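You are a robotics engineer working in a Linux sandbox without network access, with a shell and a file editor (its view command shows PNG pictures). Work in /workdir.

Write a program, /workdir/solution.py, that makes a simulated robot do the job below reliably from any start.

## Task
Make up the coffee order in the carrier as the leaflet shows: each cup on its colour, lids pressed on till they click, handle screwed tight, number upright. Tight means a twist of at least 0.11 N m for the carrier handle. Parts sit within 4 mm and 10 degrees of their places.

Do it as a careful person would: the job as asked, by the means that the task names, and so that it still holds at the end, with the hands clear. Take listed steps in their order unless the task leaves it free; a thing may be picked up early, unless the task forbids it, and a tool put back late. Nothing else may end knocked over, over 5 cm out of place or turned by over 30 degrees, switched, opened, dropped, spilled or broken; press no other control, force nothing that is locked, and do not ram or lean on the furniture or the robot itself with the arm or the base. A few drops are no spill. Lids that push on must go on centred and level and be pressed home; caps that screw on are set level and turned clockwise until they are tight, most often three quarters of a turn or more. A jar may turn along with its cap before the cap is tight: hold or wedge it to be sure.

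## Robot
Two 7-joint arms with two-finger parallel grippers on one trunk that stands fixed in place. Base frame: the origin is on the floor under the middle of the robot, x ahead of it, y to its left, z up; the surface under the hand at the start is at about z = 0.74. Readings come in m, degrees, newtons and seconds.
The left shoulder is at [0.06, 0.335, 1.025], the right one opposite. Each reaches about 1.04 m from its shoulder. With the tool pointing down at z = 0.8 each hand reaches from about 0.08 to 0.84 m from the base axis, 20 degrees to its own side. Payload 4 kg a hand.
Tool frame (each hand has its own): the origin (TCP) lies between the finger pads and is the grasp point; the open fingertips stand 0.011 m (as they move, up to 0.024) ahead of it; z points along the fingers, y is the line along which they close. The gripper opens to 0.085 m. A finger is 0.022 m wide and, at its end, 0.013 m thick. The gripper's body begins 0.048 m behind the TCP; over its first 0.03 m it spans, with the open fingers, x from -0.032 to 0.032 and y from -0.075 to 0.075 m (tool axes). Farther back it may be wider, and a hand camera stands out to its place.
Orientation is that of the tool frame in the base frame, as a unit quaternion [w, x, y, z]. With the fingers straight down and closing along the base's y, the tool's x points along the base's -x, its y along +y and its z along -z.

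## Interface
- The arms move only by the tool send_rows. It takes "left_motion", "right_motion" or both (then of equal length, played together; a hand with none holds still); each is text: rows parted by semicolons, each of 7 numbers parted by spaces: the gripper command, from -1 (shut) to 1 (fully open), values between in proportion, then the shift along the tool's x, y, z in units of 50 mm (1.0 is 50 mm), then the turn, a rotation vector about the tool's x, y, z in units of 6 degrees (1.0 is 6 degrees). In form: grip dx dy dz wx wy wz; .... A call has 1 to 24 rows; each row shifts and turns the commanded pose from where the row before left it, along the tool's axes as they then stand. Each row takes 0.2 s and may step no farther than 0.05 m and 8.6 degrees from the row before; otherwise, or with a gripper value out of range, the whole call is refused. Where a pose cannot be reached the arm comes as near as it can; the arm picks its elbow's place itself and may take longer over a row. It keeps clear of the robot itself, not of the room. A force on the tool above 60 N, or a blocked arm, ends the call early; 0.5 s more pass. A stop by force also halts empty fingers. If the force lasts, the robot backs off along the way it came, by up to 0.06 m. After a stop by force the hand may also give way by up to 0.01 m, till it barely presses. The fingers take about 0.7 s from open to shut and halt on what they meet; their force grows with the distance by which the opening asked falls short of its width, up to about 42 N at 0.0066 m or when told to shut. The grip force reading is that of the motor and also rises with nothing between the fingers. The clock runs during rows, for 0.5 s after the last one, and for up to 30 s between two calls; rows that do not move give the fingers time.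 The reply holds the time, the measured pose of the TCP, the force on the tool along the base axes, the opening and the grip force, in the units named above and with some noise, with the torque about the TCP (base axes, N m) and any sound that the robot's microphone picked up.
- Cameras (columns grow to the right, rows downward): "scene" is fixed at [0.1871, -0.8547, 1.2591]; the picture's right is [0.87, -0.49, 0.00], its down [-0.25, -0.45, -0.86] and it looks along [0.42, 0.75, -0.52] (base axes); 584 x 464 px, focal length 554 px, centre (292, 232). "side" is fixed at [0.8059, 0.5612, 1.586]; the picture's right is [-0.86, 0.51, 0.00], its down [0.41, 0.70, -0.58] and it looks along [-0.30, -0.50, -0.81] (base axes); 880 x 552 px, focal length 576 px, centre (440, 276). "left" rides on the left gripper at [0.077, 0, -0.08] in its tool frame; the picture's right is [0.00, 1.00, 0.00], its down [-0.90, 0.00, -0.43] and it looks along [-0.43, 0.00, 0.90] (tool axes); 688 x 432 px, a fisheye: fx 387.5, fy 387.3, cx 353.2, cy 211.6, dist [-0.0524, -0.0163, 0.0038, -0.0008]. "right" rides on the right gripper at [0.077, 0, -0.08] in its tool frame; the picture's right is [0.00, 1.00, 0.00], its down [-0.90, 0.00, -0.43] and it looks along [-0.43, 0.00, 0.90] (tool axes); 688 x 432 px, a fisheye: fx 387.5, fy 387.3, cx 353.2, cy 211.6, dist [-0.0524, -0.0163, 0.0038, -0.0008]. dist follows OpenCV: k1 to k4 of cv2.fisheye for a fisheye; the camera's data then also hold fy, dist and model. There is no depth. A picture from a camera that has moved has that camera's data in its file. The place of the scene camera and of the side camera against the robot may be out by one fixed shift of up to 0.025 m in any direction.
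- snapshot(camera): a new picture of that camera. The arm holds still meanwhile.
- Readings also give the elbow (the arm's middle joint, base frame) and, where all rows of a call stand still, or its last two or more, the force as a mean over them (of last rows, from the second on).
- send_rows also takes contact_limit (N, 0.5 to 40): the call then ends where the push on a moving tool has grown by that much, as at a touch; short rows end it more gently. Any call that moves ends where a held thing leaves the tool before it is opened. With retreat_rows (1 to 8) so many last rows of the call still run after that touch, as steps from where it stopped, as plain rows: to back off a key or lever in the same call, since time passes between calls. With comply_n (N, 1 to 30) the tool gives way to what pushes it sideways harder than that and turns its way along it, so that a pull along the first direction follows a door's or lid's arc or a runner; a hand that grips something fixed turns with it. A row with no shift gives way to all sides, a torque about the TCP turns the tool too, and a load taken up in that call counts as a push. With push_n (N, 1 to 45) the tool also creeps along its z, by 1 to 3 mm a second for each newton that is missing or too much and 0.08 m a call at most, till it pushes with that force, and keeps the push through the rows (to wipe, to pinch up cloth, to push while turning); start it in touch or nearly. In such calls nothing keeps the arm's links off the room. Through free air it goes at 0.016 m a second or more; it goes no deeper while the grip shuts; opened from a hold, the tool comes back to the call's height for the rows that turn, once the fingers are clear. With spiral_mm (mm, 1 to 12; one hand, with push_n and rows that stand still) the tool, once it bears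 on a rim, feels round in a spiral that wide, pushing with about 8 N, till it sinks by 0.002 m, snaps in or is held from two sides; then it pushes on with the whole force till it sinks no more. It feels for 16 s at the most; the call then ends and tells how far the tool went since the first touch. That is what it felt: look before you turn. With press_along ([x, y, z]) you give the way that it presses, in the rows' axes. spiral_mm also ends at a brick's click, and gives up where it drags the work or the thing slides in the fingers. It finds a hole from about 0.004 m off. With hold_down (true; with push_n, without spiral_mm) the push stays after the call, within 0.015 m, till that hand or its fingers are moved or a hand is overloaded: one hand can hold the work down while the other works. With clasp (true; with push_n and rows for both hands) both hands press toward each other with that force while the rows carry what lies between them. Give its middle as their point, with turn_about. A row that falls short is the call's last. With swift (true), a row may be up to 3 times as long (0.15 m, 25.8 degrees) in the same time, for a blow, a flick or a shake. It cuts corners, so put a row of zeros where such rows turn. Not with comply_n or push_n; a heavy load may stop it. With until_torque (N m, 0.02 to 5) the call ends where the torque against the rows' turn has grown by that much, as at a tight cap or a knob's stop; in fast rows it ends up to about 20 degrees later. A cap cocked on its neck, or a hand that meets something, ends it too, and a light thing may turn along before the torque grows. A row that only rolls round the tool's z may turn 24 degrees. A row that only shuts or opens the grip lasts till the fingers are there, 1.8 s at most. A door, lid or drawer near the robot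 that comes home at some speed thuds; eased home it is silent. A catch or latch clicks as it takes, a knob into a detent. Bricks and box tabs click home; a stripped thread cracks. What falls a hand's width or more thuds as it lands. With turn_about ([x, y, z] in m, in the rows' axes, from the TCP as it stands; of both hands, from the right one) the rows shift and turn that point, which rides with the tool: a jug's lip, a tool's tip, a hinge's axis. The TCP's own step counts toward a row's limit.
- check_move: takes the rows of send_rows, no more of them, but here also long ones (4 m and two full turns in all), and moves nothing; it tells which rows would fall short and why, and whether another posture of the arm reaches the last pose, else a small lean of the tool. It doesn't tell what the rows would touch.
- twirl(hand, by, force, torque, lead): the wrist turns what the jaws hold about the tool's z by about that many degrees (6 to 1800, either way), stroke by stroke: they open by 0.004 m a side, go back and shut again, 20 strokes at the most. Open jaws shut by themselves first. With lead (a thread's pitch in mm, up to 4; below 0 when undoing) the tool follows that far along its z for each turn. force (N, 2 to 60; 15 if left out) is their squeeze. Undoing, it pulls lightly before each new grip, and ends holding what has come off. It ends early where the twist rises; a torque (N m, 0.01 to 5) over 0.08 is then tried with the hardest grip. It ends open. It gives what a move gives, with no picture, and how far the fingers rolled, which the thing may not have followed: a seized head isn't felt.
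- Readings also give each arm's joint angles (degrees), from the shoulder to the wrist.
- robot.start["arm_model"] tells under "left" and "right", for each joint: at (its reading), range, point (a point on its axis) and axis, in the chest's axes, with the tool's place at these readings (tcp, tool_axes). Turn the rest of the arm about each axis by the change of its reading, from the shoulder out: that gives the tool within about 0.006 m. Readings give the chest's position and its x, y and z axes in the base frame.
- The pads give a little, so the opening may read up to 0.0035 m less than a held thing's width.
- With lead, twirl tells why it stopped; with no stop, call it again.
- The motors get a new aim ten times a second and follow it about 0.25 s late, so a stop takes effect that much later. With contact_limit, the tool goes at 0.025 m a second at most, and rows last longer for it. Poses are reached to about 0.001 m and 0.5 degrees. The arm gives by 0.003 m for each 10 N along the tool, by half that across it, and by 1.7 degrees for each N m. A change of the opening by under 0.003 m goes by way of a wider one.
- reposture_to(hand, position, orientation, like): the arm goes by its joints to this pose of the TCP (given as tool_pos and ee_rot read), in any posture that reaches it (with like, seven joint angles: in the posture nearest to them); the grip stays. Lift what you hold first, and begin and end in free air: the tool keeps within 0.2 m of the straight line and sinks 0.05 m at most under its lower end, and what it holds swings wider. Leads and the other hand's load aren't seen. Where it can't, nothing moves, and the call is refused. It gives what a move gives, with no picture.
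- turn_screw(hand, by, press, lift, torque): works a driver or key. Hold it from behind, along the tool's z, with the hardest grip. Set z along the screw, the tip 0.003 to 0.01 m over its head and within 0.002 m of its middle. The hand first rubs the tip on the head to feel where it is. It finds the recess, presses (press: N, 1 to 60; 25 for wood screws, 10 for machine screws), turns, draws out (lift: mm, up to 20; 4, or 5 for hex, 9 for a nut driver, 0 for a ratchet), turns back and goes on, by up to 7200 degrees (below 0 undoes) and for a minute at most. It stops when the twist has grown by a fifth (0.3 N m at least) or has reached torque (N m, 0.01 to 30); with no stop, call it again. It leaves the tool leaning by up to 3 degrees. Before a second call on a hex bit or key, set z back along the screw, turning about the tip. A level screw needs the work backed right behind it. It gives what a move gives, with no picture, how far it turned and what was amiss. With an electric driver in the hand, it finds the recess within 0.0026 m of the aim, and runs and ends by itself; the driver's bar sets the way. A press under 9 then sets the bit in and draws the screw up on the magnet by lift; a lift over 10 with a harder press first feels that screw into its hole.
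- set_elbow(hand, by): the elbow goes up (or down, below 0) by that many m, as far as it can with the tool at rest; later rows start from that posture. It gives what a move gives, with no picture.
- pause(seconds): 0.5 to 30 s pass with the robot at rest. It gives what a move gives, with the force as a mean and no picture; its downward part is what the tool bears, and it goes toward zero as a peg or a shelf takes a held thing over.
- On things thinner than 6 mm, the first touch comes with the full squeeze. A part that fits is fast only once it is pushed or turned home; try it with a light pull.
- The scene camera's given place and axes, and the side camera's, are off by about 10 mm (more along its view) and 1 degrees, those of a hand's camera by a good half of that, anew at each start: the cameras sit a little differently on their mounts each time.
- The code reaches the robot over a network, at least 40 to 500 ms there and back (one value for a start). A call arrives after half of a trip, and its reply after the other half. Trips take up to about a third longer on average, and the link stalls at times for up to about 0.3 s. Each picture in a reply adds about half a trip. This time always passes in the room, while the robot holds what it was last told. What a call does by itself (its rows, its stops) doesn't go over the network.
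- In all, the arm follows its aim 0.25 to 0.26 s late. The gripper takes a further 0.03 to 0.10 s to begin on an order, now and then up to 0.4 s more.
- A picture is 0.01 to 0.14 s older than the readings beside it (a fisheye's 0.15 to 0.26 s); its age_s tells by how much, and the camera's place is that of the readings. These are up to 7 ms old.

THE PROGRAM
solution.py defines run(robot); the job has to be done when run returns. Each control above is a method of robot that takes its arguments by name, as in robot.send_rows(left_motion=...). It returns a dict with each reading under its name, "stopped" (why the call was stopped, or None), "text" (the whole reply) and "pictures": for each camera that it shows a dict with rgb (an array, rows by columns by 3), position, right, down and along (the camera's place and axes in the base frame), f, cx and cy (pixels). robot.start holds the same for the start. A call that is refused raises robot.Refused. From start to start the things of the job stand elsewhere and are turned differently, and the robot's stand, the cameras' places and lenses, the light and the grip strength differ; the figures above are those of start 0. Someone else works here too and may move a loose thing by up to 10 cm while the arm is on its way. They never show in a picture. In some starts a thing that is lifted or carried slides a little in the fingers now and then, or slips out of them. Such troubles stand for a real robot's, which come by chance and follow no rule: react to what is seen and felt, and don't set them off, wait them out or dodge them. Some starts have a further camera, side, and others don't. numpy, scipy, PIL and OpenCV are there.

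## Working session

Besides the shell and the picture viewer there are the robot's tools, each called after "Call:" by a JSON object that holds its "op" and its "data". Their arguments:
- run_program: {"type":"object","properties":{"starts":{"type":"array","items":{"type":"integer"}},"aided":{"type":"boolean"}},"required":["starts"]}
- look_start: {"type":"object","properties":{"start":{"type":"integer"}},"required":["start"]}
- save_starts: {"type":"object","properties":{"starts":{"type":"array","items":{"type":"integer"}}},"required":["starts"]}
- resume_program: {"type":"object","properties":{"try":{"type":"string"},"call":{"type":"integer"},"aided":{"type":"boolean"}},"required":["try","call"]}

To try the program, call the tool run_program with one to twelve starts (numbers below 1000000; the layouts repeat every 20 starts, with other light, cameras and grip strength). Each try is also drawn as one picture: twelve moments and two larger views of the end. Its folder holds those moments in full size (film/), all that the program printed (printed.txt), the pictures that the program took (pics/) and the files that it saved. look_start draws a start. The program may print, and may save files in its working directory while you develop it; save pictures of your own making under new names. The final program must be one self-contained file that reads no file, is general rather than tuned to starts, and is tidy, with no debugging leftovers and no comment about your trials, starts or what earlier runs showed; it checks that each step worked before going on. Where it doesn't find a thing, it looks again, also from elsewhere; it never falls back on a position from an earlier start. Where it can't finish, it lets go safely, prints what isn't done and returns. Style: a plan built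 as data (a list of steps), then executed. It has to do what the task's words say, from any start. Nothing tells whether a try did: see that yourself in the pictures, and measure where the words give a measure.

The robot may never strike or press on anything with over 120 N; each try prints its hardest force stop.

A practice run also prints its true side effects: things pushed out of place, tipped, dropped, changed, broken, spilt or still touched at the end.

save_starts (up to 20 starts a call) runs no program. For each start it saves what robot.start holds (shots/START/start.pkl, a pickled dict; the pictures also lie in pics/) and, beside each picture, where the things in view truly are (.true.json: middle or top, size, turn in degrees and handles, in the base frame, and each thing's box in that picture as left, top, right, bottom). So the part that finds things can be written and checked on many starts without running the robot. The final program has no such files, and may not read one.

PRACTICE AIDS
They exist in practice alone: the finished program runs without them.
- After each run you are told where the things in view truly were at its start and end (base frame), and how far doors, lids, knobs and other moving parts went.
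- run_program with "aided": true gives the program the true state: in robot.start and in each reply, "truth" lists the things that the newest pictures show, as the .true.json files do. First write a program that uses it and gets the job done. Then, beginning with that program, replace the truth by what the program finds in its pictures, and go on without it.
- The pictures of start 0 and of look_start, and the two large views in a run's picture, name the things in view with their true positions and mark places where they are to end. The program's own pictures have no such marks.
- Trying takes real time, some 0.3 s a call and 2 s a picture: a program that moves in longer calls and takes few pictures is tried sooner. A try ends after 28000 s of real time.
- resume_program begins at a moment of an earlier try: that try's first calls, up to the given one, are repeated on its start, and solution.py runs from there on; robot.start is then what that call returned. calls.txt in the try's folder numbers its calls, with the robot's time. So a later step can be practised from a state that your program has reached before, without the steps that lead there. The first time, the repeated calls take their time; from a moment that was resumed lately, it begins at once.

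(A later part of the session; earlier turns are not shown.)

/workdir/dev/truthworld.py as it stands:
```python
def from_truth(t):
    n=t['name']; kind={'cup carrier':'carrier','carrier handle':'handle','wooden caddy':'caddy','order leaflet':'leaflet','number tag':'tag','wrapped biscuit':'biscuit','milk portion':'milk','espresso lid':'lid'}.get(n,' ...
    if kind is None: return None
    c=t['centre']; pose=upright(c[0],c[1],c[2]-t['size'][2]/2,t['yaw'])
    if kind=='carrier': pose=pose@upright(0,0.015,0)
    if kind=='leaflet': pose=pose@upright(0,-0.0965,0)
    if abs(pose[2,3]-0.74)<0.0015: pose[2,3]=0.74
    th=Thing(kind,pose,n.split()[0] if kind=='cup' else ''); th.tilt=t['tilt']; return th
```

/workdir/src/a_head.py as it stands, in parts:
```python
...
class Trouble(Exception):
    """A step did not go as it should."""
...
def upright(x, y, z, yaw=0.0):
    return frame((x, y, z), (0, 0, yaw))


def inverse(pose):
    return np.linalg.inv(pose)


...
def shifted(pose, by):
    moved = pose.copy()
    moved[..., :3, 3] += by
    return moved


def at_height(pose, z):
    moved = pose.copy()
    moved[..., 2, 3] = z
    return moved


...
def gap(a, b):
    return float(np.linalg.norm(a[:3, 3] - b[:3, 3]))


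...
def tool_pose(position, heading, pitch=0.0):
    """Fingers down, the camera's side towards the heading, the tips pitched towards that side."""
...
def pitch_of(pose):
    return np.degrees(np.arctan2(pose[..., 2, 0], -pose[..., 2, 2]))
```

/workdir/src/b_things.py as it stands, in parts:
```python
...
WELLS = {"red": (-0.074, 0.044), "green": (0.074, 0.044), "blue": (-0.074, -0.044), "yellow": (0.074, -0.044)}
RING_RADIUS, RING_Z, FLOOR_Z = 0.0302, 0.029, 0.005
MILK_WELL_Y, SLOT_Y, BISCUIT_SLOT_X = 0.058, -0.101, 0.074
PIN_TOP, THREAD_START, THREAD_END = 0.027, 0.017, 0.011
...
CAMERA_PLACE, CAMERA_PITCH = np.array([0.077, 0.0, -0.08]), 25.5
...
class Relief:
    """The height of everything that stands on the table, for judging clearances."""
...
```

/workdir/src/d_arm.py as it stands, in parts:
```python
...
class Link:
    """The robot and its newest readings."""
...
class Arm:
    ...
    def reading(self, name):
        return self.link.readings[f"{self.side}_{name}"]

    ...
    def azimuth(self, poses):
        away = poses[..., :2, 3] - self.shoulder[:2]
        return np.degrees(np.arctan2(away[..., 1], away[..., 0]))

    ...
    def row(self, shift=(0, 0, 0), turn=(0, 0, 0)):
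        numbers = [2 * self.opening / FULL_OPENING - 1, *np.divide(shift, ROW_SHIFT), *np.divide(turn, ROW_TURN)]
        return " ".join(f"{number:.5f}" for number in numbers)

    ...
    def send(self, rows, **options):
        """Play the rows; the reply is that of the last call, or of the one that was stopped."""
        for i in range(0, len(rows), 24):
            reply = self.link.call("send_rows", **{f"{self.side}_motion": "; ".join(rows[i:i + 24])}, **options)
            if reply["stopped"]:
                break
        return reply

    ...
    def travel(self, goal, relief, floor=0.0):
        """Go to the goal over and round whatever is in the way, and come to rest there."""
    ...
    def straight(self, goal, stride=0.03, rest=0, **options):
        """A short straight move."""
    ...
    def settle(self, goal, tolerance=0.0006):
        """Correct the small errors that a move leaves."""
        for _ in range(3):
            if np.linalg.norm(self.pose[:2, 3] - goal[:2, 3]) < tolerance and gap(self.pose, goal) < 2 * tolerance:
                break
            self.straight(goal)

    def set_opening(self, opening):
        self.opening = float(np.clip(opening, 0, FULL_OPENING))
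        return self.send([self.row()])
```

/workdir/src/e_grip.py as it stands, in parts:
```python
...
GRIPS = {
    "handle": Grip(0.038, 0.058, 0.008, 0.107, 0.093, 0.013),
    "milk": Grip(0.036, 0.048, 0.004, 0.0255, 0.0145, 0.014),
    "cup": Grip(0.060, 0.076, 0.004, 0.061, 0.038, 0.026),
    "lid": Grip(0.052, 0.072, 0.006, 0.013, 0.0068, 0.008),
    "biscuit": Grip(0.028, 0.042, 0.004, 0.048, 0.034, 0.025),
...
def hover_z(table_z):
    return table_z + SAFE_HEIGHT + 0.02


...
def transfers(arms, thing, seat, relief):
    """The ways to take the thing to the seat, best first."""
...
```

```bash
cd /workdir; cat > dev/aided_job.py <<'E'
import pickle
class Job:
    def __init__(s,robot):
        s.link=Link(robot); s.arms=[Arm(s.link,x) for x in ('left','right')]; s.table_z=0.74; s.log=[]
        s.things=[t for t in map(from_truth,robot.start['truth']) if t]
        call=s.link.call
        def logged(control,**k):
            r=call(control,**k)
            ex=[l for l in r['text'].split('\n') if not l.startswith(('left_','right_','chest','clock','taken','left joints','right joints','stops so far'))]
            if ex and not (control=='check_move' and 'short' not in r['text']): print('    >',control,s.link.readings['clock'],[e.replace('the force on the tool changed by as much as was asked; the commanded pose now lies on the row\'s line, as far along as the tool got','touch') for e in ex])
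            return r
        s.link.call=logged
    def relief(s,*without): return Relief([t for t in s.things if t not in without],s.table_z)
    def one(s,k): return [t for t in s.things if t.kind==k][0]
    def look(s,arm,tag,thing=None):
        r=s.link.call('snapshot',camera=arm.side)
        seen=[t for t in map(from_truth,r['truth']) if t]
        for t in seen:
            same=[o for o in s.things if o.name==t.name]
            if not same: s.things.append(t); continue
            if arm.load in same: arm.load.pose=arm.pose@arm.hold
            o=min(same,key=lambda o:gap(o.pose,t.pose))
            if gap(o.pose,t.pose)>0.14 and len(same)<{'lid':4,'milk':2,'biscuit':2}.get(t.kind,1): s.things.append(t); continue
            if gap(o.pose,t.pose)>0.0025 or t.tilt>2: print('    moved',o.name,'held' if o is arm.load else '',np.round((t.pose-o.pose)[:3,3]*1000),'tilt',t.tilt,'at',tag,s.link.readings['clock'])
            if o is arm.load:
                if gap(o.pose,t.pose)>0.0015: arm.hold=inverse(arm.pose)@shifted(o.pose,(t.pose-o.pose)[:3,3])
            else: o.pose=t.pose
        s.log.append(dict(tag=tag,side=arm.side,pic=r['pictures'][arm.side],truth=r['truth'],tool=arm.pose,width=arm.width,hold=arm.hold if arm.load else None,thing=thing and (thing.name,thing.pose.copy())))
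    def view(s,arm,target,dist,heading,pitch):
        pose=tool_pose((0,0,0),heading,pitch); a=np.radians(CAMERA_PITCH)
        return shifted(pose,np.array(target)-pose[:3,:3]@(CAMERA_PLACE+dist*np.array([-np.sin(a),0,np.cos(a)])))
    def park(s,arm):
        goal=tool_pose((0.42,arm.outward*0.5,1.06),arm.outward*25,0)
        if gap(arm.pose,goal)>0.1: arm.travel(goal,s.relief(),1.0)
    def survey(s):
        for arm in s.arms[::-1]:
            o=arm.outward
            for x,y in ((0.48,0.2),(0.70,0.22),(0.52,0.42)):
                arm.travel(s.view(arm,(x,o*y,0.74),0.42,0,25 if x>0.6 else 15),s.relief(),1.0); s.look(arm,'survey')
        for arm in s.arms:
            c=s.one('carrier').pose; az=arm.azimuth(c)
            for d,rel,p in ((0.27,-125,0),(0.26,-40,25),(0.33,45,0),(0.27,130,-15)):
                arm.travel(s.view(arm,c[:3,3]+(0,0,0.02),d,az+rel,p),s.relief(),0.9); s.look(arm,'calib')
            if arm is s.arms[0]: s.park(arm)
    def status(s,arm,tag):
        print('  ',tag,s.link.readings['clock'],np.round(arm.pose[:3,3],4),'F',arm.reading('contact_force'),'w',arm.width,arm.reading('grip_force'))
    def move(s,kind,colour,seat_of):
        for attempt in range(3):
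            try: return s.move1(kind,colour,seat_of)
            except Trouble as e:
                print('TROUBLE',e); arm=s.last
                arm.set_opening(GRIPS[kind].opening); arm.load=None; arm.straight(at_height(arm.pose,max(arm.pose[2,3],hover_z(0.74))),rest=2); s.look(arm,'trouble')
    def move1(s,kind,colour,seat_of):
        opts=[(tr,t) for t in s.things if t.kind==kind and t.colour==colour and t.seat is None for tr in transfers(s.arms,t,seat_of(),s.relief(t))[:1]]
        if not opts: print('NO PLAN',kind); return
        tr,thing=max(opts,key=lambda o:o[0].score); arm=s.last=tr.arm; g=tr.grip
        print(thing.name,arm.side,'pitch',round(pitch_of(tr.take)),'t',s.link.readings['clock'])
        s.park([a for a in s.arms if a is not arm][0])
        hz=hover_z(0.74); arm.opening=g.opening
        for i in range(4):
            was=thing.pose.copy(); arm.travel(at_height(tr.take,hz),s.relief(),hz); s.look(arm,'pick',thing)
            if gap(was,thing.pose)<0.01: break
            tr=transfers([arm],thing,seat_of(),s.relief(thing))[0]
        take=shifted(tr.take,(thing.pose-was)[:3,3]); arm.hold=inverse(tr.take)@was
        seat0=seat_of(); rel=inverse(seat0)@tr.put@arm.hold
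        arm.straight(shifted(take,(0,0,0.035)),0.04)
        r=arm.straight(take,0.02,contact_limit=6)
        if r['stopped']: raise Trouble('touched on the way down')
        arm.settle(take,0.001)
        arm.set_opening(g.width-g.squeeze); s.status(arm,'gripped'); arm.hold=inverse(arm.pose)@thing.pose
        if abs(arm.width-g.width)>0.0035: raise Trouble('no grip')
        arm.load=thing
        put=lambda: seat_of()@rel@inverse(arm.hold)
        arm.travel(shifted(put(),(0,0,g.entry+0.03)),s.relief(thing),take[2,3]+(0.035 if kind in ('tag','biscuit') else 0.015)); s.look(arm,'carry',thing); s.status(arm,'over')
        goal=put(); over=shifted(goal,(0,0,g.entry+0.002))
        arm.straight(over); arm.settle(over)
        r=arm.straight(shifted(goal,(0,0,-0.006)),0.01,contact_limit=3)
        print('   touch at',np.round((arm.pose-goal)[:3,3]*1000,1),arm.reading('contact_force'))
        if kind=='lid':
            for f in (10,20,30,42):
                r=arm.send([arm.row()]*6,push_n=f); print('   push',f,np.round((arm.pose-goal)[:3,3]*1000,1),arm.reading('contact_force'))
                if 'click' in r['text']: break
            arm.straight(shifted(arm.pose,(0,0,0.0003*arm.reading('contact_force')[2])))
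        if kind=='handle':
            s.link.call('twirl',hand=arm.side,by=1200,force=25,torque=0.15,lead=2) if TWIRL else None
        arm.load=None; thing.pose=arm.pose@arm.hold; thing.seat=inverse(s.one('carrier').pose)@thing.pose
        arm.set_opening(g.opening)
        arm.straight(at_height(arm.pose,max(hz,arm.pose[2,3]+0.05)),0.04,rest=2); s.look(arm,'placed',thing)
        print('   seat',np.round((inverse(s.one('carrier').pose)@thing.pose)[:3,3]*1000,1))
TWIRL=False
def run(robot):
    j=Job(robot)
    try:
        j.survey()
        car=lambda *p:(lambda: j.one('carrier').pose@upright(*p))
        j.move('handle','',car(0,0,THREAD_START))
        for y in (1,-1): j.move('milk','',car(0,y*MILK_WELL_Y,FLOOR_Z))
        for c,p in WELLS.items(): j.move('cup',c,car(*p,FLOOR_Z))
        for c in WELLS:
            cup=[t for t in j.things if t.name==c+' cup'][0]
            j.move('lid','',lambda: cup.pose@upright(0,0,0.058))
        for x in (1,-1): j.move('biscuit','',car(x*BISCUIT_SLOT_X,SLOT_Y,FLOOR_Z))
        j.move('tag','',car(0,SLOT_Y,FLOOR_Z))
    finally:
        pickle.dump(j.log,open('log.pkl','wb'))
E
cat src/a_head.py src/b_things.py src/d_arm.py src/e_grip.py dev/truthworld.py dev/aided_job.py > solution.py
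```

```text
(no output)
```

Call:
{"op": "run_program", "data": {"starts": [0,9], "aided": true}}

```text
start 0: the program ran to its end; ended at 457 s after 295 calls; force stops 0; side effects: none; picture: runs/008_start0/film.png
truly, at the start (base frame, m): cup carrier middle [0.506, -0.026, 0.754], turned 103.0 degrees; red espresso cup middle [0.428, 0.201, 0.771], turned -167.0 degrees; green espresso cup middle [0.576, 0.294, 0.771], turned -146.0 degrees; blue espresso cup middle [0.458, 0.308, 0.771], turned -167.0 degrees; yellow espresso cup middle [0.723, 0.374, 0.771], turned -81.0 degrees; milk portion middle [0.508, 0.207, 0.753], turned -25.0 degrees; wrapped biscuit middle [0.685, -0.218, 0.784], turned -90.0 degrees; milk portion middle [0.854, 0.284, 0.753], turned -169.0 degrees; wrapped biscuit middle [0.685, -0.283, 0.784], turned -90.0 degrees; number tag middle [0.685, -0.146, 0.784], turned -90.0 degrees; espresso lid middle [0.445, -0.465, 0.748], turned 127.0 degrees; espresso lid middle [0.741, -0.444, 0.748], turned 50.0 degrees; espresso lid middle [0.439, -0.279, 0.748], turned 72.0 degrees; espresso lid middle [0.616, -0.409, 0.748], turned -145.0 degrees; carrier handle middle [0.513, -0.255, 0.797], turned 66.0 degrees; wooden caddy middle [0.685, -0.188, 0.755], turned -90.0 degrees
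truly, at the end (base frame, m): cup carrier middle [0.508, -0.024, 0.754], turned 103.0 degrees; red espresso cup middle [0.468, -0.109, 0.776], turned -166.0 degrees; green espresso cup middle [0.434, 0.035, 0.776], turned 173.0 degrees; blue espresso cup middle [0.554, -0.089, 0.776], turned -167.0 degrees; yellow espresso cup middle [0.52, 0.054, 0.776], turned -77.0 degrees; milk portion middle [0.55, -0.014, 0.758], turned -28.0 degrees; wrapped biscuit middle [0.609, -0.078, 0.775], turned 103.0 degrees; milk portion middle [0.437, -0.04, 0.758], turned 153.0 degrees; wrapped biscuit middle [0.575, 0.068, 0.775], turned 103.0 degrees; number tag middle [0.592, -0.004, 0.775], turned 103.0 degrees; espresso lid middle [0.468, -0.109, 0.81], turned -166.0 degrees; espresso lid middle [0.554, -0.089, 0.81], turned 82.0 degrees; espresso lid middle [0.52, 0.054, 0.81], turned 142.0 degrees; espresso lid middle [0.434, 0.035, 0.81], turned -97.0 degrees; carrier handle middle [0.493, -0.028, 0.815], turned 94.0 degrees; wooden caddy middle [0.685, -0.188, 0.755], turned -90.0 degrees
6 [ 0.6162 -0.4084  0.768 ] F [-0.2, 0.1, -0.1] w 0.0518 27.5
   over 294.0 [0.4302 0.0327 0.8674] F [0.4, -0.4, -0.2] w 0.0518 27.5
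    > send_rows 297.0 ['heard: snap', 'stopped in row 2 (right hand): touch']
   touch at [-0.1 -0.1 -0.9] [0.3, -0.7, -1.0]
   push 10 [ 0.3  0.6 -1. ] [-1.8, -1.7, 10.4]
   push 20 [ 1.1  0.6 -1.2] [-2.6, -2.9, 19.1]
   push 30 [ 1.4  1.1 -2.5] [-5.2, -7.5, 31.1]
   push 42 [ 1.7  1.2 -2.8] [-6.5, -8.0, 40.8]
   seat [74.1 43.8 62. ]
lid right pitch 0 t 309.8
   gripped 321.4 [ 0.7416 -0.4432  0.769 ] F [-0.3, -0.4, -0.5] w 0.0521 24.3
   over 326.8 [ 0.549  -0.0922  0.8719] F [-0.4, 0.0, 0.6] w 0.0521 24.9
    > send_rows 331.1 ['heard: snap', 'stopped in row 2 (right hand): touch']
   touch at [ 0.2  0.1 -1. ] [-0.5, 0.0, -0.4]
   push 10 [ 1.   0.7 -1.4] [-1.7, -2.0, 9.7]
   push 20 [ 1.7  1.1 -1.6] [-5.0, -3.2, 20.5]
   push 30 [ 2.   1.2 -3.4] [-5.6, -5.2, 30.8]
   push 42 [ 2.2  1.2 -3.7] [-9.1, -5.5, 43.4]
    moved lid  [-0.  0.  2.] tilt 0 at placed 343.5
   seat [-73.7 -45.2  62. ]
lid right pitch 0 t 343.5
   gripped 352.9 [ 0.4386 -0.2792  0.7669] F [0.1, -0.3, 0.5] w 0.0516 24.2
   over 358.5 [0.518  0.0527 0.8664] F [-0.9, 0.0, 0.3] w 0.0516 24.1
    > send_rows 362.6 ['heard: snap', 'stopped in row 2 (right hand): touch']
   touch at [ 0.   0.  -0.8] [0.0, 0.0, 0.4]
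   push 10 [ 0.3  0.2 -1. ] [-1.7, 0.0, 8.8]
   push 20 [ 1.5  1.3 -1. ] [-4.5, -4.4, 20.0]
   push 30 [ 1.7  2.  -1.2] [-6.3, -6.6, 30.8]
   push 42 [ 1.9  2.4 -1.4] [-8.0, -7.7, 41.3]
   seat [ 73.3 -44.2  62. ]
biscuit right pitch 0 t 375.8
   gripped 385.6 [ 0.6847 -0.283   0.8118] F [0.7, -1.0, 0.0] w 0.0278 19.5
   over 394.7 [0.575  0.0672 0.8573] F [-0.3, 1.0, 1.0] w 0.0278 20.0
    > send_rows 399.4 ['stopped in row 4 (right hand): touch']
   touch at [-0.4 -0.1 -0.2] [-0.4, 0.2, -0.3]
   seat [  74.6 -101.     5. ]
biscuit right pitch -8 t 402.4
   gripped 411.9 [ 0.6837 -0.2178  0.8131] F [0.1, 0.0, 0.0] w 0.028 20.3
   over 420.3 [ 0.6101 -0.0764  0.8586] F [0.4, -0.6, -0.7] w 0.028 20.2
    > send_rows 427.2 ['stopped in row 4 (right hand): touch']
   touch at [-0.1 -0.8 -0.1] [-1.0, 0.4, 0.4]
   seat [ -75.3 -101.3    5. ]
tag right pitch 0 t 430.2
   gripped 437.9 [ 0.6853 -0.1464  0.8085] F [-0.9, 0.3, -0.5] w 0.0499 16.1
   over 446.9 [ 0.5926 -0.0041  0.8517] F [0.3, -0.3, -0.2] w 0.0499 16.1
    > send_rows 453.8 ['stopped in row 4 (right hand): touch']
   touch at [-0.1 -0.1 -0.1] [0.7, 0.3, 0.9]
   seat [   0.6 -101.3    5. ]

start 9: the program ran to its end; ended at 438 s after 294 calls; force stops 0; side effects: none; picture: runs/008_start9/film.png
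truly, at the start (base frame, m): cup carrier middle [0.449, 0.08, 0.754], turned -90.0 degrees; red espresso cup middle [0.633, 0.125, 0.771], turned -93.0 degrees; green espresso cup middle [0.577, 0.373, 0.771], turned -33.0 degrees; blue espresso cup middle [0.429, 0.494, 0.771], turned -115.0 degrees; yellow espresso cup middle [0.429, 0.271, 0.771], turned -125.0 degrees; milk portion middle [0.651, 0.28, 0.753], turned -179.0 degrees; wrapped biscuit middle [0.591, -0.195, 0.784], turned -92.0 degrees; milk portion middle [0.4, 0.363, 0.753], turned -28.0 degrees; wrapped biscuit middle [0.588, -0.26, 0.784], turned -92.0 degrees; number tag middle [0.594, -0.123, 0.784], turned -92.0 degrees; espresso lid middle [0.318, -0.104, 0.748], turned -78.0 degrees; espresso lid middle [0.359, -0.287, 0.748], turned 3.0 degrees; espresso lid middle [0.46, -0.127, 0.748], turned 20.0 degrees; espresso lid middle [0.734, -0.247, 0.748], turned -34.0 degrees; carrier handle middle [0.535, -0.239, 0.797], turned -72.0 degrees; wooden caddy middle [0.592, -0.165, 0.755], turned -92.0 degrees
truly, at the end (base frame, m): cup carrier middle [0.45, 0.081, 0.754], turned -90.0 degrees; red espresso cup middle [0.51, 0.156, 0.776], turned -138.0 degrees; green espresso cup middle [0.51, 0.008, 0.776], turned -69.0 degrees; blue espresso cup middle [0.422, 0.155, 0.776], turned -170.0 degrees; yellow espresso cup middle [0.42, 0.006, 0.776], turned -179.0 degrees; milk portion middle [0.408, 0.081, 0.758], turned -70.0 degrees; wrapped biscuit middle [0.365, 0.155, 0.775], turned -91.0 degrees; milk portion middle [0.523, 0.081, 0.758], turned -80.0 degrees; wrapped biscuit middle [0.363, 0.006, 0.775], turned -90.0 degrees; number tag middle [0.363, 0.08, 0.775], turned -90.0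 degrees; espresso lid middle [0.422, 0.155, 0.81], turned -90.0 degrees; espresso lid middle [0.42, 0.006, 0.81], turned 32.0 degrees; espresso lid middle [0.51, 0.008, 0.81], turned 81.0 degrees; espresso lid middle [0.51, 0.156, 0.81], turned 12.0 degrees; carrier handle middle [0.465, 0.081, 0.815], turned -40.0 degrees; wooden caddy middle [0.592, -0.165, 0.755], turned -92.0 degrees
 0.7694] F [0.4, 0.8, -0.6] w 0.0511 19.1
   over 283.5 [0.5078 0.0049 0.8696] F [0.3, -0.3, 0.0] w 0.0511 19.3
    > send_rows 287.3 ['heard: snap', 'stopped in row 2 (right hand): touch']
   touch at [ 0.5  0.2 -0.7] [0.8, -0.4, 0.4]
   push 10 [ 0.9  0.7 -0.8] [-1.7, -2.6, 9.7]
   push 20 [ 1.8  1.4 -1.6] [-3.7, -2.9, 17.9]
   push 30 [ 2.4  2.1 -3.9] [-4.1, -4.0, 29.3]
   push 42 [ 2.6  2.2 -4.1] [-8.2, -6.7, 42.3]
    moved lid  [-1. -0.  3.] tilt 0 at placed 299.5
   seat [73. 44. 62.]
lid left pitch 0 t 299.5
   gripped 314.7 [ 0.3179 -0.1042  0.7675] F [0.2, -0.3, 0.0] w 0.0517 22.4
   over 320.1 [0.4196 0.1572 0.8688] F [-0.1, 0.6, -0.5] w 0.0517 22.3
    > send_rows 322.9 ['heard: snap', 'stopped in row 2 (left hand): touch']
   touch at [-0.1  0.2 -0.8] [-0.4, 0.3, 1.8]
   push 10 [ 0.4 -0.2 -1. ] [-1.5, 1.1, 9.3]
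   push 20 [ 0.6 -0.6 -1.1] [-4.5, 1.6, 19.7]
   push 30 [ 0.8 -1.2 -2. ] [-3.0, 3.6, 28.3]
   push 42 [ 0.9 -1.6 -2.3] [-6.4, 5.7, 41.9]
   seat [-73. -43.  62.]
lid right pitch -8 t 335.2
   gripped 347.8 [ 0.3616 -0.2856  0.77  ] F [0.5, 0.9, 0.1] w 0.0511 19.2
   over 351.5 [0.4252 0.0093 0.87  ] F [-0.6, -0.1, 0.6] w 0.0511 19.1
    > send_rows 355.1 ['heard: snap', 'stopped in row 2 (right hand): touch']
   touch at [-0.1 -0.2 -0.9] [0.3, -0.8, 0.2]
   push 10 [ 0.1  0.4 -1. ] [-1.2, -1.7, 9.2]
   push 20 [ 0.2  0.8 -1.6] [-2.0, -2.8, 20.6]
   push 30 [ 0.7  1.  -3.6] [-2.6, -3.8, 31.2]
   push 42 [ 0.8  1.2 -3.9] [-4.1, -6.1, 44.0]
    moved lid  [-2. -1.  3.] tilt 0 at placed 367.4
   seat [ 75. -45.  62.]
biscuit right pitch 0 t 367.4
   gripped 376.1 [ 0.5877 -0.2603  0.8115] F [-0.7, -0.5, -0.3] w 0.0278 13.9
   over 381.7 [0.3629 0.0066 0.8551] F [0.2, -0.3, 0.6] w 0.0278 15.1
    > send_rows 387.9 ['stopped in row 4 (right hand): touch']
   touch at [-0.9 -0.8  0.3] [0.5, 0.3, 0.6]
   seat [  75. -102.    5.]
biscuit right pitch 0 t 390.7
   gripped 400.0 [ 0.5908 -0.1945  0.8124] F [-0.3, -0.2, 0.7] w 0.0277 14.8
   over 407.0 [0.3634 0.1555 0.8588] F [-0.2, 0.0, -0.4] w 0.0277 14.8
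    > send_rows 412.2 ['stopped in row 4 (right hand): touch']
   touch at [ 0.4 -0.2  0. ] [0.4, -0.1, 0.2]
   seat [ -74. -100.    5.]
tag right pitch 0 t 415.1
   gripped 423.9 [ 0.5939 -0.1237  0.8092] F [-0.8, -0.1, 0.6] w 0.0499 15.3
   over 430.7 [0.3625 0.0789 0.8528] F [0.7, -0.1, -0.4] w 0.0499 15.0
    > send_rows 434.0 ['stopped in row 4 (right hand): touch']
   touch at [-0.2 -0.3 -0.1] [0.7, 1.1, 0.7]
   seat [   1. -102.    5.]
```

```bash
cd /workdir; for s in 0 9; do grep -v -e push -e '^   over' -e 'seat' runs/008_start$s/printed.txt | head -48 | sed "s/'stopped in row . (.* hand): touch'/T/" | cut -c1-130; echo; done | grep -v '\[T\]'
```

```text
handle right pitch 0 t 67.1
   gripped 77.6 [ 0.5129 -0.2553  0.8566] F [1.0, 0.0, 0.6] w 0.0379 40.8
   touch at [-0.1  0.1  0.1] [1.6, 0.5, 0.4]
milk left pitch 20 t 90.4
   gripped 107.2 [0.8484 0.2828 0.7801] F [0.0, -0.5, 0.2] w 0.036 15.8
   touch at [-0.2  0.7  0.1] [1.1, 0.0, 0.6]
milk left pitch -14 t 124.2
   gripped 133.1 [0.5106 0.2071 0.7807] F [0.7, 0.7, 2.3] w 0.0356 12.8
   touch at [0.4 0.7 0.2] [1.8, -0.2, 0.8]
red cup left pitch 0 t 146.6
   gripped 157.7 [0.428  0.2005 0.7971] F [-0.8, 0.5, -0.1] w 0.0606 19.9
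   touch at [ 0.2  0.5 -0.2] [0.3, 0.2, 0.8]
green cup left pitch 0 t 173.6
   gripped 183.2 [0.5759 0.2934 0.7975] F [0.4, -0.7, -0.7] w 0.0608 19.3
   touch at [-0.7  0.1 -0.1] [-0.8, -0.4, 0.9]
blue cup left pitch 0 t 194.7
   gripped 203.7 [0.4574 0.3079 0.7978] F [-0.1, -0.5, 0.9] w 0.0603 19.6
   touch at [ 0.3 -0.4 -0.1] [0.3, -0.6, 1.0]
yellow cup left pitch 0 t 215.6
   gripped 226.4 [0.723  0.3737 0.7968] F [-0.5, -0.1, 0.1] w 0.0602 20.4
   touch at [-0.2 -0.6 -0.1] [0.4, 0.5, 0.5]
lid right pitch 0 t 237.4
   gripped 253.8 [ 0.4447 -0.4649  0.768 ] F [0.7, 1.1, 2.3] w 0.0515 24.6
    > send_rows 262.1 ['heard: snap', T]
   touch at [-0.2 -0.4 -0.6] [-0.6, -0.7, 0.4]
lid right pitch 0 t 274.9
   gripped 286.6 [ 0.6162 -0.4084  0.768 ] F [-0.2, 0.1, -0.1] w 0.0518 27.5
    > send_rows 297.0 ['heard: snap', T]
   touch at [-0.1 -0.1 -0.9] [0.3, -0.7, -1.0]
lid right pitch 0 t 309.8
   gripped 321.4 [ 0.7416 -0.4432  0.769 ] F [-0.3, -0.4, -0.5] w 0.0521 24.3
    > send_rows 331.1 ['heard: snap', T]
   touch at [ 0.2  0.1 -1. ] [-0.5, 0.0, -0.4]
    moved lid  [-0.  0.  2.] tilt 0 at placed 343.5
lid right pitch 0 t 343.5
   gripped 352.9 [ 0.4386 -0.2792  0.7669] F [0.1, -0.3, 0.5] w 0.0516 24.2
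    > send_rows 362.6 ['heard: snap', T]
   touch at [ 0.   0.  -0.8] [0.0, 0.0, 0.4]
biscuit right pitch 0 t 375.8
   gripped 385.6 [ 0.6847 -0.283   0.8118] F [0.7, -1.0, 0.0] w 0.0278 19.5

handle right pitch 0 t 62.9
   gripped 72.2 [ 0.5353 -0.2385  0.8564] F [0.5, -0.4, 0.5] w 0.038 31.0
   touch at [-0.1 -0.5  0.5] [-0.8, 0.3, -0.4]
milk left pitch -14 t 81.8
   gripped 97.3 [0.4023 0.3667 0.78  ] F [0.2, 0.3, 0.8] w 0.036 14.8
   touch at [-0.4  0.4  0.3] [0.0, -0.3, 1.1]
milk left pitch -14 t 111.9
   gripped 122.4 [0.6499 0.2834 0.7797] F [0.1, -0.4, -0.8] w 0.0356 11.2
   touch at [ 0.6 -0.1 -0.2] [-0.2, -0.4, 0.5]
red cup left pitch 0 t 140.8
   gripped 149.3 [0.6332 0.1249 0.7972] F [-0.3, 0.1, 0.2] w 0.0599 13.1
   touch at [-0.1  1.  -0.3] [-1.0, -0.6, -0.7]
green cup left pitch 0 t 159.7
   gripped 168.1 [0.5772 0.373  0.7979] F [0.0, -0.8, 1.7] w 0.0604 15.0
   touch at [-0.6 -0.3 -0. ] [0.6, -1.1, -0.6]
blue cup left pitch 0 t 179.7
   gripped 189.5 [0.4286 0.4943 0.7969] F [-0.1, -0.5, -0.4] w 0.0608 14.9
   touch at [-0.   0.4 -0.5] [0.5, -0.1, 0.1]
yellow cup left pitch -8 t 200.8
   gripped 210.6 [0.4295 0.2713 0.7987] F [-0.6, -1.3, 1.1] w 0.0608 18.8
   touch at [-0.5 -0.4 -0.1] [-0.2, 0.5, -0.5]
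lid right pitch 0 t 225.3
   gripped 244.3 [ 0.7346 -0.2473  0.7681] F [-0.9, 0.5, -0.2] w 0.0522 23.0
    > send_rows 255.4 ['heard: snap', T]
   touch at [ 0.3 -0.2 -0.6] [-0.6, 0.8, -0.4]
lid right pitch 0 t 267.9
   gripped 278.5 [ 0.4594 -0.1263  0.7694] F [0.4, 0.8, -0.6] w 0.0511 19.1
    > send_rows 287.3 ['heard: snap', T]
   touch at [ 0.5  0.2 -0.7] [0.8, -0.4, 0.4]
    moved lid  [-1. -0.  3.] tilt 0 at placed 299.5
lid left pitch 0 t 299.5
   gripped 314.7 [ 0.3179 -0.1042  0.7675] F [0.2, -0.3, 0.0] w 0.0517 22.4
    > send_rows 322.9 ['heard: snap', T]
   touch at [-0.1  0.2 -0.8] [-0.4, 0.3, 1.8]
lid right pitch -8 t 335.2
   gripped 347.8 [ 0.3616 -0.2856  0.77  ] F [0.5, 0.9, 0.1] w 0.0511 19.2
    > send_rows 355.1 ['heard: snap', T]
   touch at [-0.1 -0.2 -0.9] [0.3, -0.8, 0.2]
    moved lid  [-2. -1.  3.] tilt 0 at placed 367.4
biscuit right pitch 0 t 367.4
   gripped 376.1 [ 0.5877 -0.2603  0.8115] F [-0.7, -0.5, -0.3] w 0.0278 13.9
```

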